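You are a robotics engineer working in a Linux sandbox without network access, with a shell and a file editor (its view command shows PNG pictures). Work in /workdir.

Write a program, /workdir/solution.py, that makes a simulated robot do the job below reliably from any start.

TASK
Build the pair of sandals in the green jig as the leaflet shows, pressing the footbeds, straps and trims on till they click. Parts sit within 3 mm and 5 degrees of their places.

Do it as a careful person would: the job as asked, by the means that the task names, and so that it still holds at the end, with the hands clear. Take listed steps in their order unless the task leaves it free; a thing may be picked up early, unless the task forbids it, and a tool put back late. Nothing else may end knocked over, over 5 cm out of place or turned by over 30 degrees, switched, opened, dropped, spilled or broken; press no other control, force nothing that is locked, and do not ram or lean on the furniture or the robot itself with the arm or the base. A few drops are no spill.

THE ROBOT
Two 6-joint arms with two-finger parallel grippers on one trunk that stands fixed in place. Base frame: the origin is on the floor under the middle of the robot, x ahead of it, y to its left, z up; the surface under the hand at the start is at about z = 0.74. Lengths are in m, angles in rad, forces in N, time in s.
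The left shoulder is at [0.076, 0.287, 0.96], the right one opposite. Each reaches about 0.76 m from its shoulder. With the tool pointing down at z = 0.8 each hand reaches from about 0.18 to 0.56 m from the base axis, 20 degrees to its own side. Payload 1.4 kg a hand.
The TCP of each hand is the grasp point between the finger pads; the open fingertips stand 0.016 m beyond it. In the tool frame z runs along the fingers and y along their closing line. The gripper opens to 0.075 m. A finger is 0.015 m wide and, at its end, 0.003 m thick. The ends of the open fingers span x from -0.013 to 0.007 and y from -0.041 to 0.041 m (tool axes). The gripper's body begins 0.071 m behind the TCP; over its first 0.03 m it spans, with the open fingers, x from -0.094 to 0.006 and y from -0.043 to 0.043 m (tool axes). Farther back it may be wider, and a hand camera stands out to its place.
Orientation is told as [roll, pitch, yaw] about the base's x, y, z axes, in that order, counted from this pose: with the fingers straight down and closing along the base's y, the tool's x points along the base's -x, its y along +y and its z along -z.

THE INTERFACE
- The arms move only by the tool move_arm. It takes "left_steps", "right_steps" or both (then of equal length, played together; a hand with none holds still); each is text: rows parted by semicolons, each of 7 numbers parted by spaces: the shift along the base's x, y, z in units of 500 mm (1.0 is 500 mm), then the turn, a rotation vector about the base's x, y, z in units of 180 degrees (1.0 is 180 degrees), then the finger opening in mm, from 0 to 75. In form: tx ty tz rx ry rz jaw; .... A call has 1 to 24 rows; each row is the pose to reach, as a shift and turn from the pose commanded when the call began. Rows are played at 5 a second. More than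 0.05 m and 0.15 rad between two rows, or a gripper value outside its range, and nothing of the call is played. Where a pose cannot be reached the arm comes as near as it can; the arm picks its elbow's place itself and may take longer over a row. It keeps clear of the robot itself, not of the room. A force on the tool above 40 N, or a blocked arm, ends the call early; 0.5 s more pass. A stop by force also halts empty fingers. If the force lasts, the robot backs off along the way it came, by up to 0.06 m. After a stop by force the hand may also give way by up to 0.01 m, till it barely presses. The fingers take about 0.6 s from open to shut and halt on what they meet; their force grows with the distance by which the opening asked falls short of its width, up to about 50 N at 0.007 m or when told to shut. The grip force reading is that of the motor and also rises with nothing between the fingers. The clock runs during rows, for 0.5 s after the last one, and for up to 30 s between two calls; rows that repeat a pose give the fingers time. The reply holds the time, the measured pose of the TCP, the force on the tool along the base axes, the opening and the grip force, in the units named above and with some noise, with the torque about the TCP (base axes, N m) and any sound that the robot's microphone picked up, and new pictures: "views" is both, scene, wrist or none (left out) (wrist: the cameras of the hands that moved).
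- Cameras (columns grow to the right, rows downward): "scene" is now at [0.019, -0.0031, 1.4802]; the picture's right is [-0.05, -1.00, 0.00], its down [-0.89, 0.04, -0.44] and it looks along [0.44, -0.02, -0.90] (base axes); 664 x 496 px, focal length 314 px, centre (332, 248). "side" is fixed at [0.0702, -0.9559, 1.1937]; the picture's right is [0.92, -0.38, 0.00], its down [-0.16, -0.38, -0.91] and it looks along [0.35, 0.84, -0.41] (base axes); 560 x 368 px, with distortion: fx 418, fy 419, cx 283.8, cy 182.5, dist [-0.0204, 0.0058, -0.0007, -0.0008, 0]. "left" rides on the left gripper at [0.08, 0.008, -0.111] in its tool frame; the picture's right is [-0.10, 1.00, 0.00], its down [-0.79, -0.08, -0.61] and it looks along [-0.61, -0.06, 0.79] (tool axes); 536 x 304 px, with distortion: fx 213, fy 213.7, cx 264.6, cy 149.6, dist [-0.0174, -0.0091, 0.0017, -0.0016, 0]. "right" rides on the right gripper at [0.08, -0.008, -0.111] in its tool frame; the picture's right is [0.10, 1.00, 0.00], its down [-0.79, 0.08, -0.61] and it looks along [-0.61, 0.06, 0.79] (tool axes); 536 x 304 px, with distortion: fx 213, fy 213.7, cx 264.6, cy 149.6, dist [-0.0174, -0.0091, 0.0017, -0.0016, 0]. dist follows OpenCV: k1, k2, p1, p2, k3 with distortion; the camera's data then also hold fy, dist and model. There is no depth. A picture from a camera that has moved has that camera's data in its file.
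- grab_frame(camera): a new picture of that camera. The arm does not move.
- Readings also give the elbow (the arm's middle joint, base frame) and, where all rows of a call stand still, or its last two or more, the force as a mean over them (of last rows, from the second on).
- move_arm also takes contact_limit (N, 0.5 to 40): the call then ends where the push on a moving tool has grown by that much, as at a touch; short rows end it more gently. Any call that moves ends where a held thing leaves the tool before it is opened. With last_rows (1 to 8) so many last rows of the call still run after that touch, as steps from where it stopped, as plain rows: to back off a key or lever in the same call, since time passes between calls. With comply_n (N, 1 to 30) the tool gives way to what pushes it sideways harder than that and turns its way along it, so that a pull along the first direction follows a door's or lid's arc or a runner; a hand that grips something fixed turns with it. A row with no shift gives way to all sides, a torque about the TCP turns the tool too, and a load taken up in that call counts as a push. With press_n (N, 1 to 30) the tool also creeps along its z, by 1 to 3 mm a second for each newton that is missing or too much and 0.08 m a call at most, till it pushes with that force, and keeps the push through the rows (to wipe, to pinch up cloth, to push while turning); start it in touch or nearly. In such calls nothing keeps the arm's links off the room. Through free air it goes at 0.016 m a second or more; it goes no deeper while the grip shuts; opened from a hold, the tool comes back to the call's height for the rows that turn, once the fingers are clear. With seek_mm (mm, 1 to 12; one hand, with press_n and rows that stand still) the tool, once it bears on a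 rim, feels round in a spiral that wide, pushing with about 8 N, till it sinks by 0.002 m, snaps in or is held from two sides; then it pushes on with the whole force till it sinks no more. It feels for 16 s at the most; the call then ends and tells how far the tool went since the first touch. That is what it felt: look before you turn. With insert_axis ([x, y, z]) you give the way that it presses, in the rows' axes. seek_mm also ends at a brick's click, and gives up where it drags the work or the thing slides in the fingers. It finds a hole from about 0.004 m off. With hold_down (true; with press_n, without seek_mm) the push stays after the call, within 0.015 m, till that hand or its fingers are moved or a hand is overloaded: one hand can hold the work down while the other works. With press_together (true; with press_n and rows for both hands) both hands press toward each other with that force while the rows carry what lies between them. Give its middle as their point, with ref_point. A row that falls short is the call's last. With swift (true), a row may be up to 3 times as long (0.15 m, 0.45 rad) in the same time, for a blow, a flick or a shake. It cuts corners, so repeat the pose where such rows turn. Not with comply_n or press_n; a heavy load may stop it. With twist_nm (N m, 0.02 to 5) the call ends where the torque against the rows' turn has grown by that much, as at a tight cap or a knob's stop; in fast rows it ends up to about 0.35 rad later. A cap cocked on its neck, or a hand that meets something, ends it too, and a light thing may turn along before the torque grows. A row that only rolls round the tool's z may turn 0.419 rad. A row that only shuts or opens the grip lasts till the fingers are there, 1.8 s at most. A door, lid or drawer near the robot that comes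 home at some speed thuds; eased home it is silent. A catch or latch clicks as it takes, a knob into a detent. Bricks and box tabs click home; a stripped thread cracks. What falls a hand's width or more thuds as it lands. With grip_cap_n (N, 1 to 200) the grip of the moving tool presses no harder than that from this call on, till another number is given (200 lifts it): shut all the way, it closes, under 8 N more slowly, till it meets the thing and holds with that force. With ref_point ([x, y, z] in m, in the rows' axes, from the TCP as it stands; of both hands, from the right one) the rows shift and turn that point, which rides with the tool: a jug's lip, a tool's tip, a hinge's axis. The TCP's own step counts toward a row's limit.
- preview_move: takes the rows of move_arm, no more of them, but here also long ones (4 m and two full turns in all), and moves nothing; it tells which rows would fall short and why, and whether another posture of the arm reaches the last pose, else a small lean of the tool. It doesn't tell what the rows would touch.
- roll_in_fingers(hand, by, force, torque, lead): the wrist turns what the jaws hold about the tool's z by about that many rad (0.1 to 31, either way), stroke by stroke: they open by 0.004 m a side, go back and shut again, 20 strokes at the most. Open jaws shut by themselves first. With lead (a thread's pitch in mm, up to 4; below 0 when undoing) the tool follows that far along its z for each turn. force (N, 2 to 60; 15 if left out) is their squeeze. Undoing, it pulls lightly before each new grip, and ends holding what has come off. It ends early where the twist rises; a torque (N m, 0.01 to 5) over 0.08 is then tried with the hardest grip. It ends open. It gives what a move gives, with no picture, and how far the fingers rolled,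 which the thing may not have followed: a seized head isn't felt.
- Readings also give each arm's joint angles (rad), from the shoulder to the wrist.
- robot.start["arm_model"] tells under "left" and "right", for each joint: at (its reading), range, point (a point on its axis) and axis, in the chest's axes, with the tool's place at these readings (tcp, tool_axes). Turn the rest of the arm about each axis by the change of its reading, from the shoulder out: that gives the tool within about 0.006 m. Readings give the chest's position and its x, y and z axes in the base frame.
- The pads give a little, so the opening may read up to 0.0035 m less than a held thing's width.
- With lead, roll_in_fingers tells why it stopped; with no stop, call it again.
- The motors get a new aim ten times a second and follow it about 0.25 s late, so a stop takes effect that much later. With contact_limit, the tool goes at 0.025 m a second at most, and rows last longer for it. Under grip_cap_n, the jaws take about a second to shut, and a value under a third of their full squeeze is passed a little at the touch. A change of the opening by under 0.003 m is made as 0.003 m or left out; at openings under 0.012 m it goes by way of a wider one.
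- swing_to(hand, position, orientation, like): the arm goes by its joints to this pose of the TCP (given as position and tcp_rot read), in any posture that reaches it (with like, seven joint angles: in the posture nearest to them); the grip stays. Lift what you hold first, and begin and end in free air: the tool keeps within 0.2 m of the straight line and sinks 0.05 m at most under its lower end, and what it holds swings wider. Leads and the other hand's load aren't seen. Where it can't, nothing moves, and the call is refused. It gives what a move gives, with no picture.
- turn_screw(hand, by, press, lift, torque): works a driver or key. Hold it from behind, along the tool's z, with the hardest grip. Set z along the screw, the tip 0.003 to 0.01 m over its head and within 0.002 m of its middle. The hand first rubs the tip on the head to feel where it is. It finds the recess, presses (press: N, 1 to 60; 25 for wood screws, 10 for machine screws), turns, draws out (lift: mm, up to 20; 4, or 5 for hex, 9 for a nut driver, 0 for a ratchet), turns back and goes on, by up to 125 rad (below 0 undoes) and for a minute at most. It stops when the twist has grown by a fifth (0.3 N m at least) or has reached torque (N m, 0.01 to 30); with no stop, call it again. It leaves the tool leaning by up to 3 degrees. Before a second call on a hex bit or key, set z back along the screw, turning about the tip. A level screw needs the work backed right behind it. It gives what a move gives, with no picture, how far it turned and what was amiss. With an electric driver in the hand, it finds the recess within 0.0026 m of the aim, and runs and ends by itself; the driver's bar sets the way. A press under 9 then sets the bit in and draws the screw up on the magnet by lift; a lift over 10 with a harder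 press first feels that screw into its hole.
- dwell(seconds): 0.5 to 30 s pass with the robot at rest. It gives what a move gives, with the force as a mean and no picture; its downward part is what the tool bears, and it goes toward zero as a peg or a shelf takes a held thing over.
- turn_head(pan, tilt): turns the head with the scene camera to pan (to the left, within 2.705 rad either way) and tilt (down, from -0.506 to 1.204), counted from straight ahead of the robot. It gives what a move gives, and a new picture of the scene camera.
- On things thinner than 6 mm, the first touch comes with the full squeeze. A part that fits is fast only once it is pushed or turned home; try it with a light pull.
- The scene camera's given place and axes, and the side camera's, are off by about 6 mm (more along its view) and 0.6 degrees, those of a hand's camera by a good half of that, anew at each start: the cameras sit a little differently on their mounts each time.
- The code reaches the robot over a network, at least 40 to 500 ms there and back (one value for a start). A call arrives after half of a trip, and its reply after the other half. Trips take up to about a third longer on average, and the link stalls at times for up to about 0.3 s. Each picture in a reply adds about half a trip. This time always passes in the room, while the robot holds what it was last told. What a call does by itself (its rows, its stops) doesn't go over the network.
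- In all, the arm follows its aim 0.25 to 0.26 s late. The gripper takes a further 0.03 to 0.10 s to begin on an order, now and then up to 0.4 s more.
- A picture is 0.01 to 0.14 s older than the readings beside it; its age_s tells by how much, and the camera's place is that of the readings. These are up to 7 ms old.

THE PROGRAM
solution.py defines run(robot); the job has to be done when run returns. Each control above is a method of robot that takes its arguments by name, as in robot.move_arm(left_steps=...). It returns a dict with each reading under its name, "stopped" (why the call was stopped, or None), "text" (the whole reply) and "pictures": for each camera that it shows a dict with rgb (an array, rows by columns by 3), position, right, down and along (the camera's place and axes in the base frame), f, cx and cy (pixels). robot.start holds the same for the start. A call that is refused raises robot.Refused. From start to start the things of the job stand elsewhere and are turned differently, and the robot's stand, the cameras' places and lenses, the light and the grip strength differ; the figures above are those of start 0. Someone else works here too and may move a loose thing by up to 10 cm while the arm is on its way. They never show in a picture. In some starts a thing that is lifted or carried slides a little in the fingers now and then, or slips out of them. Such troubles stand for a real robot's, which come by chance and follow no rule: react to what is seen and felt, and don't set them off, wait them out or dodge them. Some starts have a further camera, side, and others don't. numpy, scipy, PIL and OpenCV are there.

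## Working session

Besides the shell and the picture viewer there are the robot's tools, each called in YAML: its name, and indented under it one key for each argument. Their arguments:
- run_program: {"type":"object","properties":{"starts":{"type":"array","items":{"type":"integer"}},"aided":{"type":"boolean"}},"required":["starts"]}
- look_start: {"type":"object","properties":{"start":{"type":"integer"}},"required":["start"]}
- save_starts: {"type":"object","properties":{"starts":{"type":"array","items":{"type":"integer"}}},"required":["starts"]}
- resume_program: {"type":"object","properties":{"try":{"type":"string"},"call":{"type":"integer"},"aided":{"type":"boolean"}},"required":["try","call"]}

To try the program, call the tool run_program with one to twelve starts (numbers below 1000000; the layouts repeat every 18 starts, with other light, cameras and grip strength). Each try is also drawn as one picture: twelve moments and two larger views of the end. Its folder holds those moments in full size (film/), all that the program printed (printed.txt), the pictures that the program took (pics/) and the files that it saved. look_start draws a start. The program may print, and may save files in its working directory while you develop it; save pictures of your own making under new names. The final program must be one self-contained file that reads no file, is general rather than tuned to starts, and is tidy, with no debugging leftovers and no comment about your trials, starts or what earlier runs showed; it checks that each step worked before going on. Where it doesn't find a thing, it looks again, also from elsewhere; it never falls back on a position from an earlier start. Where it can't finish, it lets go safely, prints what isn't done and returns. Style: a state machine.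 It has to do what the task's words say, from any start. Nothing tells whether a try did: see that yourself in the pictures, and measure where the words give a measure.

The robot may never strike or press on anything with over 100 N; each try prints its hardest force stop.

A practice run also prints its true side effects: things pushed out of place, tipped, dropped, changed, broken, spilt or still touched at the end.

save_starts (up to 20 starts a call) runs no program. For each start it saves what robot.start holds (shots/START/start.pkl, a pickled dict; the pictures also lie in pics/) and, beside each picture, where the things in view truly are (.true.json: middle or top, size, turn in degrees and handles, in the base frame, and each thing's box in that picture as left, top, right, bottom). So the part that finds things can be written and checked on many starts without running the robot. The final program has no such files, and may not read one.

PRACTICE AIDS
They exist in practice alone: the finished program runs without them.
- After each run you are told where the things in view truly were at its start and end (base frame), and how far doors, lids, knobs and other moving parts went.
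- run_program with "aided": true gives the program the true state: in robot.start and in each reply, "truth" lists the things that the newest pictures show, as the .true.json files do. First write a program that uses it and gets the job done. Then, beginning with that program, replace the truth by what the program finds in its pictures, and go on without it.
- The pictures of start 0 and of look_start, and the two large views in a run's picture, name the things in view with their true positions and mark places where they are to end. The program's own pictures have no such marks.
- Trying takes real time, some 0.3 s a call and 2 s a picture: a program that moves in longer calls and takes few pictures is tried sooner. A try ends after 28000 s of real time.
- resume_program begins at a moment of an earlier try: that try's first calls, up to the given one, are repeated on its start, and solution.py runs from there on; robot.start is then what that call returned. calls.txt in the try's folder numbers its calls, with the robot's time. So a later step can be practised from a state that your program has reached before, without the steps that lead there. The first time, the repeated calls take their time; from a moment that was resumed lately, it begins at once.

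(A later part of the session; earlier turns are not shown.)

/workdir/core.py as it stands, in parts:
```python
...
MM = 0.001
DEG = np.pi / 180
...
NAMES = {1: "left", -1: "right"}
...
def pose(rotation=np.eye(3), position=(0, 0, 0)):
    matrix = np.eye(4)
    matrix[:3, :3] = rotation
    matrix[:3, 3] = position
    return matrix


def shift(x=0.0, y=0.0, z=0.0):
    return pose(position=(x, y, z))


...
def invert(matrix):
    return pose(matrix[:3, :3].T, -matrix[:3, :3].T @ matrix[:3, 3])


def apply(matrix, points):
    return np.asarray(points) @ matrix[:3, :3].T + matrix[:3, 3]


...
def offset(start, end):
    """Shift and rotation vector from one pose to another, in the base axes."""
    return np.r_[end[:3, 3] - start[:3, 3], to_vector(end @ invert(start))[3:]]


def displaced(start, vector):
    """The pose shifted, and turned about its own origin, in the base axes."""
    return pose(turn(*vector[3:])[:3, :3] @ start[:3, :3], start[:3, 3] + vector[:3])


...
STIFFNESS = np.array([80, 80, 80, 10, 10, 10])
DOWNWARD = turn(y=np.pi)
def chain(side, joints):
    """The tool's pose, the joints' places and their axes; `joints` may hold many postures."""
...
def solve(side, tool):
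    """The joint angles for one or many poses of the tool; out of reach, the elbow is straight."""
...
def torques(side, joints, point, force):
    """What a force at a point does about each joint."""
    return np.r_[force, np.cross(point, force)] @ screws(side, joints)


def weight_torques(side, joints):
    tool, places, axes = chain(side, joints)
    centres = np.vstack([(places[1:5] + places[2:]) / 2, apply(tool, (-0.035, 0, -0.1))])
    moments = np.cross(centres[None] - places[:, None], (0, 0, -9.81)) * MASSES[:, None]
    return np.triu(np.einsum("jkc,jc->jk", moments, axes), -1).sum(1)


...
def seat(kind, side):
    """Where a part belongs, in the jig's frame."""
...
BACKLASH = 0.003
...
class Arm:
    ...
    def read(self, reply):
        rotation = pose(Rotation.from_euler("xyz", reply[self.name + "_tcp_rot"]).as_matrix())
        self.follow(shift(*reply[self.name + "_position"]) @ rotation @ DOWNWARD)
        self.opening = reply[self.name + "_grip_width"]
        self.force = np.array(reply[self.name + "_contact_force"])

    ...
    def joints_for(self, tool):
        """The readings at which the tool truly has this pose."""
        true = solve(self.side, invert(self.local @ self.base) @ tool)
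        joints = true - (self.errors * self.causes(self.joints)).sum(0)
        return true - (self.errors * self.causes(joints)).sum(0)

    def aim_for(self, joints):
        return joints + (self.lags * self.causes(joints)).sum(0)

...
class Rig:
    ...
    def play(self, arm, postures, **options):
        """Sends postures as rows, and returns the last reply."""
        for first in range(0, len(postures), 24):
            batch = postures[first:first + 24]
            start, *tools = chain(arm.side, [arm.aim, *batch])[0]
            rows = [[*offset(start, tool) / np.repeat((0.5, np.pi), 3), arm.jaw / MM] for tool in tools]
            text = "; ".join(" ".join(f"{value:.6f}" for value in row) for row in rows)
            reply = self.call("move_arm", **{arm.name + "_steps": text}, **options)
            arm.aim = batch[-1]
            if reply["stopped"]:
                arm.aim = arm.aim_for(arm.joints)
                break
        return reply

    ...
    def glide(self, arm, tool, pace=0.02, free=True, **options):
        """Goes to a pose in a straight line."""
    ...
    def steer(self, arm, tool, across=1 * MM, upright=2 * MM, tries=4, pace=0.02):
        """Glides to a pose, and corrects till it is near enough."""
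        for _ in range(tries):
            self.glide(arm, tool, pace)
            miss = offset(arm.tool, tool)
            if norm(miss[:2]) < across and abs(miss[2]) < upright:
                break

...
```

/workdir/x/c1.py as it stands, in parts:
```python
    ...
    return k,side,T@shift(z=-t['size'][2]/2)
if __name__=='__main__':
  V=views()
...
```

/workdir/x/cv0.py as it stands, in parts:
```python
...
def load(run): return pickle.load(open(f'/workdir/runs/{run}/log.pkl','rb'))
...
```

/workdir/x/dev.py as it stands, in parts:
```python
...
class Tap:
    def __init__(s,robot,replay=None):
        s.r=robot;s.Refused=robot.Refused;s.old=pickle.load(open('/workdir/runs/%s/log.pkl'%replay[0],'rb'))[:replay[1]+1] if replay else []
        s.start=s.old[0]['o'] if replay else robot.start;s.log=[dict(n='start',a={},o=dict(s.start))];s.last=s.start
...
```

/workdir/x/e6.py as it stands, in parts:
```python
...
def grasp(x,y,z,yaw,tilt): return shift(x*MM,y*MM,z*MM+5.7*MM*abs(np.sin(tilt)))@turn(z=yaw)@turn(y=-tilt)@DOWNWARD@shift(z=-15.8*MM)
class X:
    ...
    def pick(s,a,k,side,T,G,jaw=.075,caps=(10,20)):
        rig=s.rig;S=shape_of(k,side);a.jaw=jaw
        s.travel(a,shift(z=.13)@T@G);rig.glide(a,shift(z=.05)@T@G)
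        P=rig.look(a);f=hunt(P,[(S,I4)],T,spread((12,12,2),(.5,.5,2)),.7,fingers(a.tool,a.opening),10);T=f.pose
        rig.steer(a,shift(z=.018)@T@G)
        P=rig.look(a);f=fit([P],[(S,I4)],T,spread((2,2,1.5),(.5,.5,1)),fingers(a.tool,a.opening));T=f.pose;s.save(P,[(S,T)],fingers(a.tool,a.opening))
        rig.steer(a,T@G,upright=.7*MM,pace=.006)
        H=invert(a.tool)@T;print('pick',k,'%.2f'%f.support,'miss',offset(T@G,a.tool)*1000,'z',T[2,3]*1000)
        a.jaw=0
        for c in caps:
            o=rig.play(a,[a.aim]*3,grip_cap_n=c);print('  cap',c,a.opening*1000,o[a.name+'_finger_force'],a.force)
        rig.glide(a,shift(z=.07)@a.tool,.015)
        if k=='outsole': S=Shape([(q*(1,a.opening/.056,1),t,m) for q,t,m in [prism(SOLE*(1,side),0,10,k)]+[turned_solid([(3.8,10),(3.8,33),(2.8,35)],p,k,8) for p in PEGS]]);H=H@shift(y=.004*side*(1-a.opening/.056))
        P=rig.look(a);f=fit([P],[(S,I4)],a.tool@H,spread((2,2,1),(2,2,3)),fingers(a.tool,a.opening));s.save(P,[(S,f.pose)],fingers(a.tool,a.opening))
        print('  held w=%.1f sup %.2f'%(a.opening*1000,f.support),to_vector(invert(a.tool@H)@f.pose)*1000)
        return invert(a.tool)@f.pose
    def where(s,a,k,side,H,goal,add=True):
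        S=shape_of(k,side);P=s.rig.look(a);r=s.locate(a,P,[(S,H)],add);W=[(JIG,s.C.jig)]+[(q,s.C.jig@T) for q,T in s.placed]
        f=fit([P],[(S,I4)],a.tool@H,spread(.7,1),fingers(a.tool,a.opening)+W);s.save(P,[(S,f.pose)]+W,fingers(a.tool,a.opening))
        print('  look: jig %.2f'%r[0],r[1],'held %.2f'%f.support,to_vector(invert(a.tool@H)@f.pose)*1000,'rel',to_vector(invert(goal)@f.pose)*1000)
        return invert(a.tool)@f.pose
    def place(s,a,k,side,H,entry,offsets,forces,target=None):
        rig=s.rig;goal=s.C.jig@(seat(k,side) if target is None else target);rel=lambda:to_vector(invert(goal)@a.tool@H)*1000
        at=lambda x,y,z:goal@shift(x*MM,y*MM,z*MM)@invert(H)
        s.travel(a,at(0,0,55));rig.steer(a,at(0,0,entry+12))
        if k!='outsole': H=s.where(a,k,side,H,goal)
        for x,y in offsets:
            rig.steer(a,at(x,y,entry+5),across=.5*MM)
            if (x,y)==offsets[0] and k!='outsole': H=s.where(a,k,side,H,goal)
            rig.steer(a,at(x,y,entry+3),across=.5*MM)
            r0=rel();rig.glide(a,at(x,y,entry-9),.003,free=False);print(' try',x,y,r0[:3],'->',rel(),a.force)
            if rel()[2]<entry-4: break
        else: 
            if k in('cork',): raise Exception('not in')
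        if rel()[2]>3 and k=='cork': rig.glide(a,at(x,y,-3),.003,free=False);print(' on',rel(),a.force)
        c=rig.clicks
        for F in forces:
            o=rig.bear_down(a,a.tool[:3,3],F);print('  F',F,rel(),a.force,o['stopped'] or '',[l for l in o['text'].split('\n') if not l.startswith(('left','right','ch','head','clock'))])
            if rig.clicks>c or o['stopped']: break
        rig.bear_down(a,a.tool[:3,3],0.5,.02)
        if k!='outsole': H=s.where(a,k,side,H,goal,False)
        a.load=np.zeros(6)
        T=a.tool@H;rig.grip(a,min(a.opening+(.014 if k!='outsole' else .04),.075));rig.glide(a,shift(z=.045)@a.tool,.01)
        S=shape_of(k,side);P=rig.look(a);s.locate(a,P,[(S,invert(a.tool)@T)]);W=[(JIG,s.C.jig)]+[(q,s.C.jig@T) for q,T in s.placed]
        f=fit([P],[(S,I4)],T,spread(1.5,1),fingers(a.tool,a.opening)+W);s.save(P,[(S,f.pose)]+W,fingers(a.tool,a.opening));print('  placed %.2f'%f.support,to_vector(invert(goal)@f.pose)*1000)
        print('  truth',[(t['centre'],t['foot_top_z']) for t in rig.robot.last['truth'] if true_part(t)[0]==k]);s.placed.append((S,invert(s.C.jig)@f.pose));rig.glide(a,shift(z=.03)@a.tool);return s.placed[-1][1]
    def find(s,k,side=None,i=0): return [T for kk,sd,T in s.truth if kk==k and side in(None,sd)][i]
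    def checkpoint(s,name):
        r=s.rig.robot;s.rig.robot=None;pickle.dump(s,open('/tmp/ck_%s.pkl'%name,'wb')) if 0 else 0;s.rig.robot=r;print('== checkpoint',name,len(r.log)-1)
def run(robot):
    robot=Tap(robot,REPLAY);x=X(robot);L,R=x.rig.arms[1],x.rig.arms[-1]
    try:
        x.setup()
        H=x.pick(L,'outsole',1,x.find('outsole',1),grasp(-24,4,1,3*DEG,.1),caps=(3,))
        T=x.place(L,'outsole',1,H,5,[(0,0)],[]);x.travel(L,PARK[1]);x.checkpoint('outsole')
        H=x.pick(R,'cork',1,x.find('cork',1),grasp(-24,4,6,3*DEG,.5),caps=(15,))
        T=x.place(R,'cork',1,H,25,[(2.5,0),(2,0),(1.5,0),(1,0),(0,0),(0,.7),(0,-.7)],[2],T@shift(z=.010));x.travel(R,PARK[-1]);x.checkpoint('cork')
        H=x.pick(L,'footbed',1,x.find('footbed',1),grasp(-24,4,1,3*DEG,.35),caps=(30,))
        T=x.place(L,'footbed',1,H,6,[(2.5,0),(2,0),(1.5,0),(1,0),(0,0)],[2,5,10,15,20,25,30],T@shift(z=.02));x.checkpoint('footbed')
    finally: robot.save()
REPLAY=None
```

```bash
cd /workdir; cat runs/013_start3/printed.txt | cut -c1-200
```

```text
jig 0.7218207369483302 [448.3  27.4 748.   -0.    0.   -6.1]
left (np.float64(0.8973525715999326), array([-0.1, -0. , -0.4,  0.4, -3.2,  2.3]))
right (np.float64(0.9010146799304533), array([-0.4,  0.1,  0.1, -2.9,  0.6, -1.3]))
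pick outsole 0.92 miss [-0.3 -0.   0.4  0.6 -2.5  1.1] z 739.5591630368929
  cap 3 44.900000000000006 2.8 [0.7 0.8 2. ]
  held w=20.7 sup 0.11 [ -0.7   2.3   0.1  -5.    1.7 -90.1]
 try 0 0 [-0.  -0.1  8.2] -> [ 0.3  0.1 -0.6 -2.  -2.  -0.5] [0.8 0.3 4.3]
  placed 0.42 [ -1.1   1.5  -0.7  -0.  -22.  -10.2]
  truth [([0.43, 0.187, 0.757], [0.74, 0.775]), ([0.457, -0.181, 0.757], [0.74, 0.775])]
== checkpoint outsole 56
pick cork 0.78 miss [ 0.2 -0.5 -0.6  1.1 -2.4 -2.3] z 739.6139042437194
  cap 15 56.2 15.9 [-0.3  1.   0.5]
  held w=56.2 sup 0.78 [ 0.9 -0.6  0.1 -4.4 -0.9 -1. ]
  look: jig 0.88 [-1.7  0.7 -0.9 -3.6  1.  -0.6] held 0.82 [-0.1  0.  -1.   1.9 39.2 -1.1] rel [-1.6  0.2 34.4 -3.4 39.4 -2. ]
  look: jig 0.85 [ 0.2 -0.1 -0.6 -1.9  0.8 -2.5] held 0.86 [-0.   0.  -0.1  0.2  0.4  0.1] rel [ 3.6 -0.7 27.7 -2.1  2.7  1.6]
 try 2.5 0 [ 1.6  0.1 28. ] -> [ 2.2  0.6 16.4  3.5 -4.1  2. ] [-4.  -4.6 -0.4]
 on [ 1.7  0.5 -1.4  0.9 -0.5  1.5] [-1.8 -4.4  0.2]
  F 2 [-0.  -1.7 -6.5 -7.9  2.5  0.9] [ 0.4 -0.6 -0.5]  []
  look: jig 0.67 [-0.2 -0.  -0.1  1.1 -1.3  0.9] held 0.84 [-0.2 -0.1 -0.4 -0.6 18.7 -1. ] rel [-0.7 -1.4 -8.5 -2.4 17.2  3.3]
  placed 0.91 [-0.9 -1.4 -8.4  2.5 17.   1.3]
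  truth [([0.449, 0.078, 0.758], [0.748, 0.768]), ([0.52, 0.337, 0.75], [0.74, 0.76])]
== checkpoint cork 93
pick footbed 0.84 miss [-0.4  0.7  0.2  1.   0.9 -0.4] z 741.0013919614161
  cap 30 55.800000000000004 25.6 [0.  0.3 0.7]
  held w=55.8 sup 0.86 [ -0.3   0.7  -0.5   6.2  -1.9 -13.4]
  look: jig 0.89 [-1.  -0.1 -0.5 -1.2  0.2 -1.6] held 0.85 [-0.3  0.   0.2 -3.1  3.   0.2] rel [-2.2 -0.2 18.7 -5.   3.7  1.6]
  look: jig 0.86 [-0.3 -0.  -0.2 -0.8 -1.1  1. ] held 0.87 [-0.  -0.   0.   0.5  0.1 -0.2] rel [ 3.8 -0.4 11.2  3.6  2.6  2.8]
 try 2.5 0 [2.2 0.3 8.7] -> [ 2.3  0.1 -0.  -2.  -1.8 -0.9] [-0.2  0.5  1. ]
  F 2 [ 2.1 -0.2  0.2 -2.9 -4.7 -0.9] [-3.2  3.1  3.4]  []
  F 5 [ 2.2 -0.2  0.6 -5.7 -7.5 -1.2] [-1.4  0.1  3.2]  []
  F 10 [  2.7   0.    0.9  -7.6 -13.6   0.2] [-2.8  0.1  8.5]  []
  F 15 [  3.3  -0.3   1.3  -7.7 -16.9  -1. ] [ 0.7 -0.4 14.5]  []
  F 20 [  2.9  -1.3   1.7  -7.8 -20.3  -3.5] [ 0.3 -0.1 19.1]  []
  F 25 [  0.4  -0.3   0.2  -3.  -14.8  -4.8] [-0.4  1.  23.7]  []
  F 30 [-1.5  1.4 -4.1  8.5 -8.5 -4.8] [-2.3  1.1 27.4]  []
  look: jig 0.78 [-0.3 -0.1  0.6  0.1 -2.5  1.7] held 0.88 [-0.1 -0.1  0.  -8.4 27.3  0.8] rel [ 1.6 -0.  -0.  -3.7  6.5 -0.4]
  placed 0.88 [ 1.1  0.2  0.4 -8.8  6.9 -0.2]
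  truth [([0.45, 0.077, 0.773], [0.768, 0.779]), ([0.567, -0.418, 0.745], [0.74, 0.751])]
== checkpoint footbed 130
```

```bash
cd /workdir; python3 - <<'E'
s=open('x/e6.py').read()
s=s.replace("caps=(3,))","caps=(10,))").replace("grasp(-24,4,1,3*DEG,.1)","grasp(-20,4,0,4*DEG,.1)").replace("caps=(15,))","caps=(200,))").replace("caps=(30,))","caps=(200,))")
s=s.replace("x.checkpoint('footbed')\n","""x.checkpoint('footbed')
        H=x.pick(L,'instep',1,x.find('instep'),grasp(0,0,14,0,.15),caps=(10,25))
        T=x.place(L,'instep',1,H,7.6,[(0,2),(0,1.5),(0,1),(0,0),(.7,0),(-.7,0)],[2,5,10,15,20,25,30],T@invert(seat('footbed',1))@seat('instep',1));x.checkpoint('instep')
""")
open('x/e6.py','w').write(s)
E
cat core.py x/dev.py x/e6.py > solution.py
```

```text
(no output)
```

run_program:
  starts: [3]
  aided: true

```text
start 3: the program crashed; ended at 189 s after 134 calls; force stops 0; side effects: sp riser left is still touched; picture: runs/014_start3/film.png
truly, at the start (base frame, m): left outsole middle [0.447, 0.193, 0.757], turned -79.0 degrees; left cork platform middle [0.468, -0.3, 0.75], turned -90.0 degrees; right outsole middle [0.457, -0.181, 0.757], turned -88.0 degrees; right cork platform middle [0.52, 0.337, 0.75], turned -86.0 degrees; left footbed middle [0.567, 0.485, 0.745], turned -76.0 degrees; toe strap middle [0.269, 0.359, 0.752], turned -57.0 degrees; leather flower middle [0.353, 0.355, 0.745], turned 125.0 degrees; instep strap middle [0.295, 0.244, 0.769], turned -90.0 degrees; dress buckle middle [0.251, 0.257, 0.744], turned 88.0 degrees; ankle strap middle [0.262, 0.515, 0.751], turned -52.0 degrees; dome stud middle [0.278, 0.043, 0.746], turned -61.0 degrees; right footbed middle [0.567, -0.418, 0.745], turned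 -97.0 degrees; toe strap middle [0.269, -0.173, 0.752], turned -64.0 degrees; leather flower middle [0.313, -0.363, 0.745], turned 131.0 degrees; instep strap middle [0.375, -0.522, 0.753], turned 178.0 degrees; dress buckle middle [0.267, 0.148, 0.744], turned -23.0 degrees
truly, at the end (base frame, m): left outsole middle [0.449, 0.078, 0.765], turned -89.0 degrees; left cork platform middle [0.45, 0.079, 0.792], turned -89.0 degrees; right outsole middle [0.457, -0.181, 0.757], turned -88.0 degrees; right cork platform middle [0.52, 0.337, 0.75], turned -86.0 degrees; left footbed middle [0.567, 0.485, 0.745], turned -76.0 degrees; toe strap middle [0.269, 0.359, 0.752], turned -57.0 degrees; leather flower middle [0.353, 0.355, 0.745], turned 125.0 degrees; instep strap middle [0.295, 0.244, 0.769], turned -90.0 degrees; dress buckle middle [0.251, 0.257, 0.744], turned 88.0 degrees; ankle strap middle [0.262, 0.515, 0.751], turned -52.0 degrees; dome stud middle [0.278, 0.043, 0.746], turned -61.0 degrees; right footbed middle [0.567, -0.418, 0.745], turned -97.0 degrees; toe strap middle [0.269, -0.173, 0.752], turned -64.0 degrees; leather flower middle [0.313, -0.363, 0.745], turned 131.0 degrees; instep strap middle [0.375, -0.522, 0.753], turned 178.0 degrees; dress buckle middle [0.267, 0.148, 0.744], turned -23.0 degrees
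jig 0.7095677300096036 [447.9  27.4 748.   -0.    0.   -4.9]
left (np.float64(0.8882614732677312), array([-0.4,  0.3,  0.2,  0.9, -2.7,  1.3]))
right (np.float64(0.8875229434836709), array([-0.1,  0. ,  0.2, -3.5,  0. , -0.5]))
pick outsole 0.90 miss [-0.3  0.1  1.7  1.1  2.1 -0.3] z 738.7529943207272
  cap 10 37.8 7.4 [-1.   0.3  2.2]
  held w=37.8 sup 0.87 [  2.    0.   -1.  -41.  -16.6  -0.6]
 try 0 0 [-0.4  0.3  7.4] -> [ -1.3   1.8  -1.3   2.1   6.8 -18.5] [ 2.5 -0.8 -0.6]
  placed 0.90 [-1.7  0.5 -0.3 -6.4 -1.4 16.4]
  truth [([0.449, 0.078, 0.765], [0.748, 0.783]), ([0.457, -0.181, 0.757], [0.74, 0.775])]
== checkpoint outsole 54
pick cork 0.77 miss [-1.  -0.  -0.4 -1.   2.4  0.4] z 739.7993122092223
  cap 200 55.4 57.1 [-1.6 -0.8  0.7]
  held w=55.4 sup 0.79 [ 0.8 -0.1  0.4 -8.4  0.2  1.3]
  look: jig 0.89 [-1.3  0.3 -0.6 -2.7  0.1 -1.2] held 0.86 [-0.1  0.   0.1  2.4  0.1 -0.3] rel [-2.6 -1.1 34.2 -1.8  4.3 -2.5]
  look: jig 0.88 [-0.7  0.5 -0.6 -1.4  2.2  0.3] held 0.88 [-0.1 -0.   0.1  2.8  0.5 -0.6] rel [ 3.9  1.1 29.   9.7 -0.1  1.9]
 try 2.5 0 [ 1.6 -0.8 27.2] -> [ 4.6  2.2 24.8  6.1 -8.3  1. ] [ 0.1  0.  -1. ]
 try 2 0 [ 1.7 -0.  28.9] -> [  5.2   3.6  24.6  13.5 -12.2   1.5] [ 0.8  0.8 -0.8]
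 try 1.5 0 [ 1.4 -0.5 28.6] -> [  4.1   3.1  24.4  11.5 -11.3  -1.3] [-0.7  0.5  0.4]
 try 1 0 [ 1.9  1.  29.6] -> [  3.5   2.7  24.6  13.9 -15.7   2.2] [-2.  -0.8  1.6]
 try 0 0 [-0.4 -0.3 29.8] -> [ 1.4  0.5 24.1 -0.4 -5.4 -1.8] [-1.6 -0.8  3.4]
 try 0 0.7 [ 0.4  1.5 29.4] -> [  2.    3.9  24.4  14.4 -11.6   2.2] [-3.1 -4.  -1. ]
 try 0 -0.7 [ 0.2  0.3 30.8] -> [ 1.1  1.4 24.5  7.7 -5.6  1.1] [-1.2 -1.   1.6]
Traceback (most recent call last):
  File "solution.py", line 1007, in run
    T=x.place(R,'cork',1,H,25,[(2.5,0),(2,0),(1.5,0),(1,0),(0,0),(0,.7),(0,-.7)],[2],T@shift(z=.010));x.travel(R,PARK[-1]);x.checkpoint('cork')
  File "solution.py", line 984, in place
    if k in('cork',): raise Exception('not in')
                      ^^^^^^^^^^^^^^^^^^^^^^^^^
Exception: not in
```

```bash
cd /workdir; head -c 2600 runs/014_start3/printed.txt | cut -c1-200
```

```text
jig 0.7095677300096036 [447.9  27.4 748.   -0.    0.   -4.9]
left (np.float64(0.8882614732677312), array([-0.4,  0.3,  0.2,  0.9, -2.7,  1.3]))
right (np.float64(0.8875229434836709), array([-0.1,  0. ,  0.2, -3.5,  0. , -0.5]))
pick outsole 0.90 miss [-0.3  0.1  1.7  1.1  2.1 -0.3] z 738.7529943207272
  cap 10 37.8 7.4 [-1.   0.3  2.2]
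  held w=37.8 sup 0.87 [  2.    0.   -1.  -41.  -16.6  -0.6]
 try 0 0 [-0.4  0.3  7.4] -> [ -1.3   1.8  -1.3   2.1   6.8 -18.5] [ 2.5 -0.8 -0.6]
  placed 0.90 [-1.7  0.5 -0.3 -6.4 -1.4 16.4]
  truth [([0.449, 0.078, 0.765], [0.748, 0.783]), ([0.457, -0.181, 0.757], [0.74, 0.775])]
== checkpoint outsole 54
pick cork 0.77 miss [-1.  -0.  -0.4 -1.   2.4  0.4] z 739.7993122092223
  cap 200 55.4 57.1 [-1.6 -0.8  0.7]
  held w=55.4 sup 0.79 [ 0.8 -0.1  0.4 -8.4  0.2  1.3]
  look: jig 0.89 [-1.3  0.3 -0.6 -2.7  0.1 -1.2] held 0.86 [-0.1  0.   0.1  2.4  0.1 -0.3] rel [-2.6 -1.1 34.2 -1.8  4.3 -2.5]
  look: jig 0.88 [-0.7  0.5 -0.6 -1.4  2.2  0.3] held 0.88 [-0.1 -0.   0.1  2.8  0.5 -0.6] rel [ 3.9  1.1 29.   9.7 -0.1  1.9]
 try 2.5 0 [ 1.6 -0.8 27.2] -> [ 4.6  2.2 24.8  6.1 -8.3  1. ] [ 0.1  0.  -1. ]
 try 2 0 [ 1.7 -0.  28.9] -> [  5.2   3.6  24.6  13.5 -12.2   1.5] [ 0.8  0.8 -0.8]
 try 1.5 0 [ 1.4 -0.5 28.6] -> [  4.1   3.1  24.4  11.5 -11.3  -1.3] [-0.7  0.5  0.4]
 try 1 0 [ 1.9  1.  29.6] -> [  3.5   2.7  24.6  13.9 -15.7   2.2] [-2.  -0.8  1.6]
 try 0 0 [-0.4 -0.3 29.8] -> [ 1.4  0.5 24.1 -0.4 -5.4 -1.8] [-1.6 -0.8  3.4]
 try 0 0.7 [ 0.4  1.5 29.4] -> [  2.    3.9  24.4  14.4 -11.6   2.2] [-3.1 -4.  -1. ]
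 try 0 -0.7 [ 0.2  0.3 30.8] -> [ 1.1  1.4 24.5  7.7 -5.6  1.1] [-1.2 -1.   1.6]
Traceback (most recent call last):
  File "solution.py", line 1007, in run
    T=x.place(R,'cork',1,H,25,[(2.5,0),(2,0),(1.5,0),(1,0),(0,0),(0,.7),(0,-.7)],[2],T@shift(z=.010));x.travel(R,PARK[-1]);x.checkpoint('cork')
  File "solution.py", line 984, in place
    if k in('cork',): raise Exception('not in')
                      ^^^^^^^^^^^^^^^^^^^^^^^^^
Exception: not in
```

```bash
cd /workdir; cat > x/j1.py <<'E'
import sys;sys.path.insert(0,'/workdir')
from core import *
import pickle
np.set_printoptions(precision=1,suppress=True,linewidth=200,floatmode='fixed',sign=' ')
def track(run,side):
    L=pickle.load(open('/workdir/runs/%s/log.pkl'%run,'rb'));n=NAMES[side]
    rd=lambda o:shift(*o[n+'_position'])@pose(Rotation.from_euler("xyz",o[n+"_tcp_rot"]).as_matrix())@DOWNWARD
    cmd=chain(side,solve(side,rd(L[0]['o'])))[0];q0=solve(side,cmd);out=[]
    for i,l in enumerate(L):
        if l['n']=='move_arm' and n+'_steps' in l['a']:
            rows=np.array([r.split() for r in l['a'][n+'_steps'].split(';')],float);prev=solve(side,cmd)
            path=np.array([solve(side,displaced(cmd,r[:6]*np.repeat((.5,np.pi),3))) for r in rows])
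            cmd=displaced(cmd,rows[-1,:6]*np.repeat((.5,np.pi),3));q=solve(side,rd(l['o']))
            if l['o']['stopped']: cmd=rd(l['o'])
            out.append(dict(i=i,prev=prev,path=path,aim=path[-1],q0=q0,q=q,F=l['o'][n+'_contact_force']));q0=q
    return out
if __name__=='__main__':
  for e in track(sys.argv[1],int(sys.argv[2])):
    if int(sys.argv[3])<=e['i']<=int(sys.argv[4]):
        f=lambda v:' '.join('%6.1f'%x for x in np.clip(v[:5]*1000,-99,99))
        print('%3d %2d'%(e['i'],len(e['path'])),'dcmd',f(e['aim']-e['prev']),'| dq',f(e['q']-e['q0']),'| lag',f(e['aim']-e['q']))
E
python3 x/j1.py 014_start3 -1 70 112
```

```text
 70 11 dcmd   99.0   99.0  -99.0   99.0  -99.0 | dq   99.0   99.0  -99.0   99.0  -99.0 | lag    5.5   -4.1    6.0  -13.6  -11.7
 71  1 dcmd    1.7   20.7   37.0  -63.3   -4.4 | dq    3.3   20.4   28.4  -56.2   -4.3 | lag    3.9   -3.9   14.5  -20.7  -11.8
 72  1 dcmd    0.6    0.0    3.6   -4.0   -2.3 | dq    1.1   -1.6   19.7  -13.9   -5.4 | lag    3.4   -2.2   -1.5  -10.9   -8.7
 73  1 dcmd    0.4    1.3   -4.0    2.9   -0.4 | dq   -1.9   -0.1   -1.5    0.9    0.6 | lag    5.7   -0.9   -4.0   -8.9   -9.8
 74  1 dcmd    1.1    1.3   -2.2    0.7   -0.7 | dq    2.0    0.0    0.3    0.3   -0.6 | lag    4.8    0.4   -6.6   -8.5   -9.8
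 76  1 dcmd  -12.9   16.9   -4.6  -18.0    4.2 | dq   -6.7   22.5  -18.5   -7.9    0.9 | lag   -1.4   -5.2    7.3  -18.6   -6.6
 77  1 dcmd   -0.7   -9.3    2.4   -2.0    0.5 | dq   -0.1   -2.8   -3.2   -1.6    0.2 | lag   -1.9  -11.7   12.9  -19.0   -6.3
 78  1 dcmd   -0.4   -1.8    2.2   -1.5    0.4 | dq    0.2    0.7   -1.4    0.2   -2.4 | lag   -2.6  -14.2   16.5  -20.7   -3.5
 79  1 dcmd   -0.5   -2.2    2.3   -1.6    2.8 | dq   -1.3   -4.3   12.4  -12.9    7.6 | lag   -1.7  -12.0    6.4   -9.4   -8.3
 81  1 dcmd    7.2    5.2    5.7    2.6  -10.3 | dq    0.2    1.0   12.7    1.9  -10.8 | lag    5.2   -7.8   -0.7   -8.6   -7.8
 82  1 dcmd    2.6    1.2    0.2   -0.4    0.5 | dq    4.0    0.8   -3.9    0.8   -0.6 | lag    3.8   -7.4    3.4   -9.8   -6.7
 83  1 dcmd    0.9    0.6   -0.7   -1.1    1.0 | dq    2.0   -1.1    2.7   -8.6   -0.4 | lag    2.7   -5.7   -0.0   -2.3   -5.4
 84  1 dcmd   -3.0    1.3   -1.0    3.6    1.0 | dq   -2.6    2.2   -4.6    9.7    1.4 | lag    2.3   -6.6    3.5   -8.4   -5.8
 85  5 dcmd   -0.9   22.2   14.3  -39.8    0.2 | dq    0.3    7.4    1.2  -23.0   -1.9 | lag    1.1    8.1   16.6  -25.2   -3.7
 86  1 dcmd    1.8  -30.6  -15.3   44.1   -0.2 | dq    0.2   -3.2   -5.7   25.3   -0.2 | lag    2.6  -19.3    6.9   -6.4   -3.7
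 87  1 dcmd    0.2   -3.2   -0.4    0.1    1.0 | dq    0.8   -7.9    7.2   -4.7   -0.5 | lag    2.0  -14.6   -0.6   -1.5   -2.2
 88  1 dcmd    0.2   -0.2   -0.2    2.1    1.5 | dq    0.3   -0.3   -0.6    1.1   -0.1 | lag    1.9  -14.5   -0.2   -0.5   -0.6
 89  1 dcmd   -0.1   -0.1   -0.5    1.7    1.2 | dq   -0.9   -1.1    2.1    3.8    2.6 | lag    2.7  -13.5   -2.7   -2.6   -2.0
 90  1 dcmd   -0.2    8.2    1.3   -9.2    0.5 | dq    1.7    2.7   -3.7   -0.6   -1.2 | lag    0.7   -8.0    2.3  -11.1   -0.3
 91  1 dcmd    0.2    0.6    0.0   -1.9    0.6 | dq   -1.3    0.5   -3.5    1.2    3.1 | lag    2.2   -8.0    5.8  -14.2   -2.8
 92  5 dcmd   -0.2   21.4   16.0  -37.2   -0.2 | dq   -0.1    7.2   11.1  -38.5   -0.6 | lag    2.1    6.1   10.7  -13.0   -2.4
 93  1 dcmd    1.5  -30.6  -14.4   42.9   -0.5 | dq    2.1   -4.5   -8.0   34.2   -0.9 | lag    1.6  -19.9    4.3   -4.3   -2.0
 94  1 dcmd   -0.3   -2.3   -0.0    0.8   -0.1 | dq    0.7   -1.4   -6.5    9.9   -0.5 | lag    0.6  -20.9   10.8  -13.4   -1.6
 95  1 dcmd   -1.8   -1.4   -1.8   -5.0    0.1 | dq   -0.8   -4.6    1.2   -4.2    3.0 | lag   -0.4  -17.7    7.8  -14.2   -4.6
 96  1 dcmd   -0.9   -0.2    0.7   -1.0   -0.6 | dq   -3.0    0.8   -0.6   -0.2   -0.0 | lag    1.7  -18.6    9.1  -15.1   -5.2
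 97  1 dcmd   -0.8    5.5    3.8   -6.8   -0.9 | dq   -1.6   -1.9   13.1  -15.9    1.7 | lag    2.5  -11.2   -0.2   -6.0   -7.7
 98  1 dcmd    0.2    3.6    1.4    5.4   -2.1 | dq    0.3    0.4   -3.1   10.7   -4.8 | lag    2.5   -8.0    4.3  -11.3   -5.0
 99  1 dcmd    0.8    1.9   -0.0   -2.3   -0.4 | dq    3.0    1.7   -2.4    1.9    1.7 | lag    0.3   -7.8    6.7  -15.5   -7.1
100  1 dcmd    0.9    0.9    0.1   -2.4   -0.4 | dq   -2.9    0.1    0.2   -0.6    0.3 | lag    4.1   -7.1    6.6  -17.3   -7.8
101  5 dcmd   -0.1   22.3   14.8  -36.7   -0.7 | dq    4.0    8.2    8.5  -33.5   -3.9 | lag   -0.0    7.1   12.9  -20.4   -4.6
102  1 dcmd    3.4  -31.0  -13.7   42.1   -0.3 | dq    1.7   -4.6   -5.0   27.4    0.1 | lag    1.7  -19.3    4.1   -5.7   -5.0
103  1 dcmd   -1.0   -2.3   -0.5    1.8    0.6 | dq   -0.1    0.2   -1.9    2.3   -2.0 | lag    0.9  -21.7    5.5   -6.3   -2.4
104  1 dcmd   -0.7   -2.3   -0.2    1.1    2.3 | dq   -1.6   -2.9   -2.9    5.2    0.5 | lag    1.7  -21.2    8.2  -10.3   -0.6
105  1 dcmd   -0.7    1.7   -0.0   -8.8    1.2 | dq    0.6   -2.6    0.0   -2.4    3.3 | lag    0.4  -16.9    8.1  -16.8   -2.7
106  1 dcmd   -0.1    2.6    0.4   -1.7    0.5 | dq   -2.2   -1.8    3.5   -4.0   -0.6 | lag    2.5  -12.5    5.0  -14.5   -1.6
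107  1 dcmd   -0.5    4.2    0.2    0.0    0.4 | dq   -0.3    1.5    1.6   -6.3    0.2 | lag    2.3   -9.8    3.6   -8.2   -1.4
108  1 dcmd    0.2    1.2    0.0    4.3    0.4 | dq    1.5   -2.6    4.3   -1.1    0.9 | lag    1.1   -6.0   -0.7   -2.8   -2.0
109  5 dcmd    0.7   24.1   15.8  -34.5    0.1 | dq    1.3    3.6   19.0  -36.6   -2.3 | lag    0.5   14.6   -3.9   -0.6    0.4
110  1 dcmd    3.5  -32.3  -10.9   40.8   -1.1 | dq    3.2   -3.2   -8.0   32.1   -0.1 | lag    0.9  -14.6   -6.8    8.0   -0.6
111  1 dcmd   -2.9   -0.6   -3.7    4.5    0.5 | dq   -2.3   -1.4    1.8    1.1    1.4 | lag    0.3  -13.7  -12.3   11.4   -1.5
112  1 dcmd   -1.3   -0.1   -3.6    4.0    0.3 | dq   -1.3   -1.0   -9.5   16.2    1.7 | lag    0.3  -12.8   -6.4   -0.8   -2.9
```

```bash
cd /workdir; python3 - <<'E'
s=open('x/e6.py').read()
a=s.index("        for x,y in offsets:");b=s.index("        if rel()[2]>3 and k=='cork'")
s=s[:a]+'''        if k=='outsole':
            rig.steer(a,at(0,0,entry+5),across=.5*MM);rig.steer(a,at(0,0,entry+3),across=.5*MM);rig.glide(a,at(0,0,entry-9),.003,free=False)
        else:
            rig.steer(a,at(*offsets[0],entry+5),across=.5*MM);H=s.where(a,k,side,H,goal)
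            for how,F,Rr,x,y in TESTS[k]:
                rig.glide(a,at(*(rel()[:2]),entry+8),.005,free=False) if rel()[2]<entry+1 else 0
                rig.steer(a,at(x,y,entry+3),across=1*MM,tries=2);r0=rel()
                if how=='spiral': s.spiral(a,lambda u,v:at(x+u,y+v,entry),F,Rr);txt=''
                else:
                    rig.glide(a,at(x,y,entry-1),.003,free=False)
                    o=rig.play(a,[a.aim]*3,press_n=F,seek_mm=Rr,insert_axis=[0,0,-1]);txt=[l for l in o['text'].split('\\n') if not l.startswith(('left','right','ch','head','clock'))]
                r1=rel();print(how,F,Rr,x,y,r0[:3],'->',r1,a.force,txt)
                if how!='spiral':
                    o=rig.play(a,[a.aim]*1,contact_limit=.5) if 0 else s.resync(a)
            x,y=rel()[:2]
            if rel()[2]>entry-2.5: raise Exception('not in')
'''+s[b:]
s=s.replace("    def find(",'''    def resync(s,a):
        now=a.tool;s.rig.glide(a,shift(z=.05)@now,.01,free=False)
        e=a.aim_for(a.joints);print('   creep',offset(chain(a.side,a.aim)[0],chain(a.side,e)[0])*1000);a.aim=e
    def spiral(s,a,at,F,radius):
        n=19;u=np.arange(1,n+1)/n;ang=np.arange(n)*2*np.pi/6.5
        xy=np.vstack([[(0,0)]*3,np.c_[np.cos(ang),np.sin(ang)]*(radius*(.35+.65*u))[:,None],[(0,0)]*2])
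        slack,prev,aims=a.slack,a.joints,[]
        for k,p in enumerate(xy):
            T=at(*p);q=a.joints_for(T);slack=np.clip(slack+(q-prev)/BACKLASH,-1,1);prev=q
            load=torques(a.side,q,apply(invert(a.base),T[:3,3]),(0,0,F*min(k/2,1)))
            aims.append(q+(a.lags*np.array([np.ones(6),weight_torques(a.side,q),slack])).sum(0)-load/STIFFNESS)
        return s.rig.play(a,aims)
    def find(''')
s=s.replace("REPLAY=None","""REPLAY=('014_start3',80)
OFF=[(0,0),(2,0),(-2,0),(0,2),(0,-2),(2.5,2.5),(-2.5,-2.5)]
TESTS=dict(cork=[('spiral',2.5,5,*o) for o in OFF]+[('spiral',4,7,*o) for o in OFF]+[('seek',8,5,*o) for o in OFF[:5]]+[('spiral',2.5,5,0,0)],footbed=[('spiral',2.5,5,0,0)],instep=[('spiral',2.5,5,0,0)])""")
open('x/e6.py','w').write(s)
E
sed -n 76,84p runs/014_start3/calls.txt; cat core.py x/dev.py x/e6.py > solution.py
```

```text
76 126.9 s move_arm
77 127.9 s move_arm
78 128.9 s move_arm
79 130.0 s move_arm
80 130.3 s grab_frame
81 131.7 s move_arm
82 132.7 s move_arm
83 133.6 s move_arm
84 134.6 s move_arm
```

resume_program:
  try: "014_start3"
  call: 80
  aided: true

```text
start 3: the program crashed; ended at 501 s after 159 calls; force stops 0; side effects: sp instep left is still touched; picture: runs/015_start3/film.png
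truly, at the start (base frame, m): left outsole middle [0.447, 0.193, 0.757], turned -79.0 degrees; left cork platform middle [0.468, -0.3, 0.75], turned -90.0 degrees; right outsole middle [0.457, -0.181, 0.757], turned -88.0 degrees; right cork platform middle [0.52, 0.337, 0.75], turned -86.0 degrees; left footbed middle [0.567, 0.485, 0.745], turned -76.0 degrees; toe strap middle [0.269, 0.359, 0.752], turned -57.0 degrees; leather flower middle [0.353, 0.355, 0.745], turned 125.0 degrees; instep strap middle [0.295, 0.244, 0.769], turned -90.0 degrees; dress buckle middle [0.251, 0.257, 0.744], turned 88.0 degrees; ankle strap middle [0.262, 0.515, 0.751], turned -52.0 degrees; dome stud middle [0.278, 0.043, 0.746], turned -61.0 degrees; right footbed middle [0.567, -0.418, 0.745], turned -97.0 degrees; toe strap middle [0.269, -0.173, 0.752], turned -64.0 degrees; leather flower middle [0.313, -0.363, 0.745], turned 131.0 degrees; instep strap middle [0.375, -0.522, 0.753], turned 178.0 degrees; dress buckle middle [0.267, 0.148, 0.744], turned -23.0 degrees
truly, at the end (base frame, m): left outsole middle [0.458, 0.066, 0.768], turned -101.0 degrees; left cork platform middle [0.428, 0.051, 0.782], turned -85.0 degrees; right outsole middle [0.457, -0.181, 0.757], turned -88.0 degrees; right cork platform middle [0.52, 0.337, 0.75], turned -86.0 degrees; left footbed middle [0.423, 0.065, 0.797], turned -91.0 degrees; toe strap middle [0.269, 0.359, 0.752], turned -57.0 degrees; leather flower middle [0.353, 0.355, 0.745], turned 125.0 degrees; instep strap middle [0.447, 0.063, 0.829], turned -91.0 degrees; dress buckle middle [0.251, 0.257, 0.744], turned 88.0 degrees; ankle strap middle [0.262, 0.515, 0.751], turned -52.0 degrees; dome stud middle [0.278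, 0.043, 0.746], turned -61.0 degrees; right footbed middle [0.567, -0.418, 0.745], turned -97.0 degrees; toe strap middle [0.269, -0.173, 0.752], turned -64.0 degrees; leather flower middle [0.313, -0.363, 0.745], turned 131.0 degrees; instep strap middle [0.375, -0.522, 0.753], turned 178.0 degrees; dress buckle middle [0.267, 0.148, 0.744], turned -23.0 degrees
.74, 0.76])]
== checkpoint cork 176
pick footbed 0.84 miss [-0.   0.4 -0.1  0.5  0.4  0.3] z 741.2866021512152
  cap 200 55.800000000000004 56.7 [-0.2  0.5  0.9]
  held w=55.8 sup 0.86 [ 1.   0.4 -0.   4.  -0.1 -9. ]
  look: jig 0.74 [-0.2 -0.3  0.2 -3.5 -1.  -1.2] held 0.61 [ -0.7   0.1   0.6  -0.2 -15.8   0.7] rel [ -0.2  -0.4  21.4  -4.1 -26.6  -0.3]
  look: jig 0.74 [-0.1  0.3  0.1 -2.6 -0.6  0.1] held 0.48 [  0.4   0.2  -0.2   4.4 -29.4   1.7] rel [  5.5  -0.   11.8   3.9 -42.4   6.8]
spiral 2.5 5 0 0 [ 4.4 -1.2 11.2] -> [-6.6  1.2  1.2  3.8 27.1 -2.6] [ 0.6 -0.4  1.1] 
  F 2 [-7.8  0.5  0.6  2.3 32.  -5.5] [-0.7  1.3  3.5]  []
  F 5 [-8.1  0.8  0.1  3.3 35.7 -5.7] [0.1 0.2 7.7]  []
  F 10 [-8.9 -0.1  0.   2.8 45.4 -7.5] [-0.1 -0.1 12.7]  []
  F 15 [-10.7   0.6  -0.5   6.9  57.5  -7.4] [-1.1  0.8 14.4]  []
  F 20 [-13.1   1.7  -1.5  11.3  68.1  -5.7] [-2.   0.6 23.4]  []
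  F 25 [-17.    2.8  -4.1  15.7  86.5  -8.4] [-1.8  1.7 26.5]  []
  F 30 [-20.5   3.8  -9.8  23.  107.   -6.8] [-1.6  1.2 30. ]  []
  look: jig 0.86 [-0.3 -0.1  0.8 -2.1 -0.8  0.8] held 0.27 [-0.2 -0.1 -0.1  8.4 -6.7 11.4] rel [-19.4   1.   -6.2  23.3  98.1   4. ]
  placed 0.32 [-20.5  -1.8  -7.6  29.8  85.2   0.2]
  truth [([0.423, 0.065, 0.799], [0.766, 0.833]), ([0.567, -0.418, 0.745], [0.74, 0.751])]
== checkpoint footbed 212
pick instep 0.53 miss [-0.   0.3 -0.7  2.5  0.8 -1.5] z 740.8725578726477
  cap 10 62.4 11.8 [-0.6  0.2 -0.2]
  cap 25 62.0 22.2 [-0.2 -0.3  1.1]
  held w=62.0 sup 0.55 [ 1.6  1.1 -0.1  4.9 -7.   1. ]
  look: jig 0.63 [-0.  -0.6  1.4  0.3 -2.4 -0.3] held 0.31 [-0.1 -0.  -0.3 -1.  -1.1 -0.9] rel [-2.8  0.1 30.2 -1.7 -7.9 -0.4]
  look: jig 0.66 [ 0.1 -0.7  2.4 -2.5  0.  -0.1] held 0.37 [ -0.7   0.   -0.3   4.  -32.1   7.7] rel [ -4.4   1.   20.5  -6.7 -26.4  13.1]
spiral 2.5 5 0 0 [-5.8  1.4 20.1] -> [-8.6  1.  17.4  0.2 25.3  2.6] [-2.  -0.3 14.7] 
Traceback (most recent call last):
  File "solution.py", line 1031, in run
    T=x.place(L,'instep',1,H,7.6,[(0,2),(0,1.5),(0,1),(0,0),(.7,0),(-.7,0)],[2,5,10,15,20,25,30],T@invert(seat('footbed',1))@seat('instep',1));x.checkpoint('instep')
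  File "solution.py", line 992, in place
    if rel()[2]>entry-2.5: raise Exception('not in')
                           ^^^^^^^^^^^^^^^^^^^^^^^^^
Exception: not in
```

```bash
cd /workdir; sed -n 12,50p runs/015_start3/printed.txt | cut -c1-330
```

```text
  held w=55.4 sup 0.79 [ 0.8 -0.1  0.4 -8.4  0.2  1.3]
  look: jig 0.89 [-1.3  0.3 -0.6 -2.7  0.1 -1.2] held 0.86 [-0.1  0.   0.1  2.4  0.1 -0.3] rel [-2.6 -1.1 34.2 -1.8  4.3 -2.5]
  look: jig 0.88 [-0.7  0.5 -0.6 -1.4  2.2  0.3] held 0.88 [-0.1 -0.   0.1  2.8  0.5 -0.6] rel [ 3.9  1.1 29.   9.7 -0.1  1.9]
spiral 2.5 5 0 0 [ 0.8 -0.9 28.3] -> [-2.  -0.1 17.1 -1.6 -1.5  1.9] [ 0.6 -0.5 -1.8] 
spiral 2.5 5 2 0 [ 1.  -0.5 29.1] -> [-1.9  0.3 13.9 -2.2 20.1  6.6] [-1.2 -0.5 -0.3] 
spiral 2.5 5 -2 0 [-0.6  2.  31. ] -> [-2.3 -0.2 15.6  1.3 -1.4  0.8] [ 1.  -0.9 -1.3] 
spiral 2.5 5 0 2 [-1.1  1.  25.8] -> [-2.4  0.4 14.8 -1.2  6.2  3.6] [-0.6 -0.5 -0.6] 
spiral 2.5 5 0 -2 [ 0.8 -0.4 28.7] -> [-1.6 -0.2 17.6 12.1  4.2  2.6] [ 1.3  1.3 -0.6] 
spiral 2.5 5 2.5 2.5 [ 2.2  1.7 26.7] -> [-1.9  0.5 15.2 -8.5 18.   4.1] [ 2.9  2.  -1.7] 
spiral 2.5 5 -2.5 -2.5 [-2.2 -2.4 26.7] -> [-2.2 -0.3 17.9  9.1 -0.8  4.2] [ 0.1  0.6 -1.4] 
spiral 4 7 0 0 [-0.6 -0.7 27.4] -> [-2.9  0.5 11.1  0.4 14.   7.5] [ 0.5 -0.1  0.6] 
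spiral 4 7 2 0 [ 2.  -1.2 26.7] -> [-2.1 -0.3 11.3  2.7 20.   4.1] [-0.1 -0.9 -0.4] 
spiral 4 7 -2 0 [-1.7  0.3 28.3] -> [-3.   0.7 10.6 -1.2  7.1  6.4] [-3.5 -3.7  0.3] 
spiral 4 7 0 2 [ 0.3  1.9 27.8] -> [-2.8  0.6 10.7 -6.  11.1  5. ] [ 1.4 -0.2 -0.1] 
spiral 4 7 0 -2 [ 0.6 -1.8 27.3] -> [ -7.9  -7.5  17.4 -17.   24.6   4.5] [-1.4 -1.8  0.5] 
spiral 4 7 2.5 2.5 [ 2.2  3.5 27.4] -> [-2.5  0.5  9.9 -5.2 20.9  5.8] [-0.3 -1.   0.6] 
spiral 4 7 -2.5 -2.5 [-3.6 -3.1 25.7] -> [-10.6  -8.9  15.7 -20.9  25.7   5.6] [-1.6 -1.6  1.2] 
seek 8 5 0 0 [ 0.1 -0.6 28.3] -> [  0.8   1.4  15.1  45.4 -11.9   6.6] [-1.5 -0.9  7.3] ['the right tool went since the first touch: [-0.0004, -0.0006, -0.0025]']
   creep [ -5.9  -8.3 -36.9   1.9  12.6   0.6]
seek 8 5 2 0 [ 2.7 -0.8 29.2] -> [ 13.8  21.5   4.9  46.8 -75.5  14.4] [-0.2  0.2 -1. ] ['the right tool went since the first touch: [0.0013, 0.0066, -0.007]', 'stopped in row 3 (right hand): it sank and bears again, or is held from two sides; the commanded pose is now the measured one']
   creep [ -1.6  -5.2  -6.5 -16.6  16.7  -2.9]
seek 8 5 -2 0 [-2.3  0.2 29.7] -> [  3.3   3.5   0.7  41.1 -81.6 -25.1] [-0.5 -0.1  9.4] ['the right tool went since the first touch: [0.0012, 0.001, -0.0037]']
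   creep [ -1.    1.9 -49.4  29.3 -62.9 -14.6]
seek 8 5 0 2 [-8.7 -3.2 22.4] -> [  -0.9    9.1    5.2  144.9 -146.9  -11.5] [5.6 2.3 7.4] ['the right tool went since the first touch: [0.0029, -0.0017, 0.0049]']
   creep [-35.8 -17.7 -51.3  53.1 -43.    2.9]
seek 8 5 0 -2 [-18.5 -15.5   9.5] -> [ -3.4  -6.1  -0.3  67.2 -63.  -35.9] [-0.6  1.   9.9] ['the right tool went since the first touch: [0.0, -0.0024, 0.0003]']
   creep [-18.7  -9.7 -49.4  35.4 -11.5 -40.3]
spiral 2.5 5 0 0 [-9.5 -6.7 21.1] -> [ -8.6  -7.1  15.6 -30.1  31.5   4.9] [-0.6 -1.7 -0.3] 
 on [-8.4 -8.2 11.5 -0.6 -1.6  3.1] [3.  2.3 4.4]
  F 2 [-7.8 -9.4 11.9  0.4 -3.1  2.2] [1.  1.8 0.5]  []
  look: jig 0.82 [ 0.1 -0.2  0.   0.6 -0.2 -0.2] held 0.05 [ -0.    0.5   0.1  -5.1   4.8 -22.8] rel [ -6.8 -10.1  11.7  -1.6   0.1 -22.3]
  placed 0.02 [ -6.9 -10.   11.5  -2.    1.4 -22.2]
  truth [([0.432, 0.075, 0.798], [0.742, 0.853]), ([0.52, 0.337, 0.75], [0.74, 0.76])]
== checkpoint cork 176
pick footbed 0.84 miss [-0.   0.4 -0.1  0.5  0.4  0.3] z 741.2866021512152
  cap 200 55.800000000000004 56.7 [-0.2  0.5  0.9]
  held w=55.8 sup 0.86 [ 1.   0.4 -0.   4.  -0.1 -9. ]
  look: jig 0.74 [-0.2 -0.3  0.2 -3.5 -1.  -1.2] held 0.61 [ -0.7   0.1   0.6  -0.2 -15.8   0.7] rel [ -0.2  -0.4  21.4  -4.1 -26.6  -0.3]
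  look: jig 0.74 [-0.1  0.3  0.1 -2.6 -0.6  0.1] held 0.48 [  0.4   0.2  -0.2   4.4 -29.4   1.7] rel [  5.5  -0.   11.8   3.9 -42.4   6.8]
```

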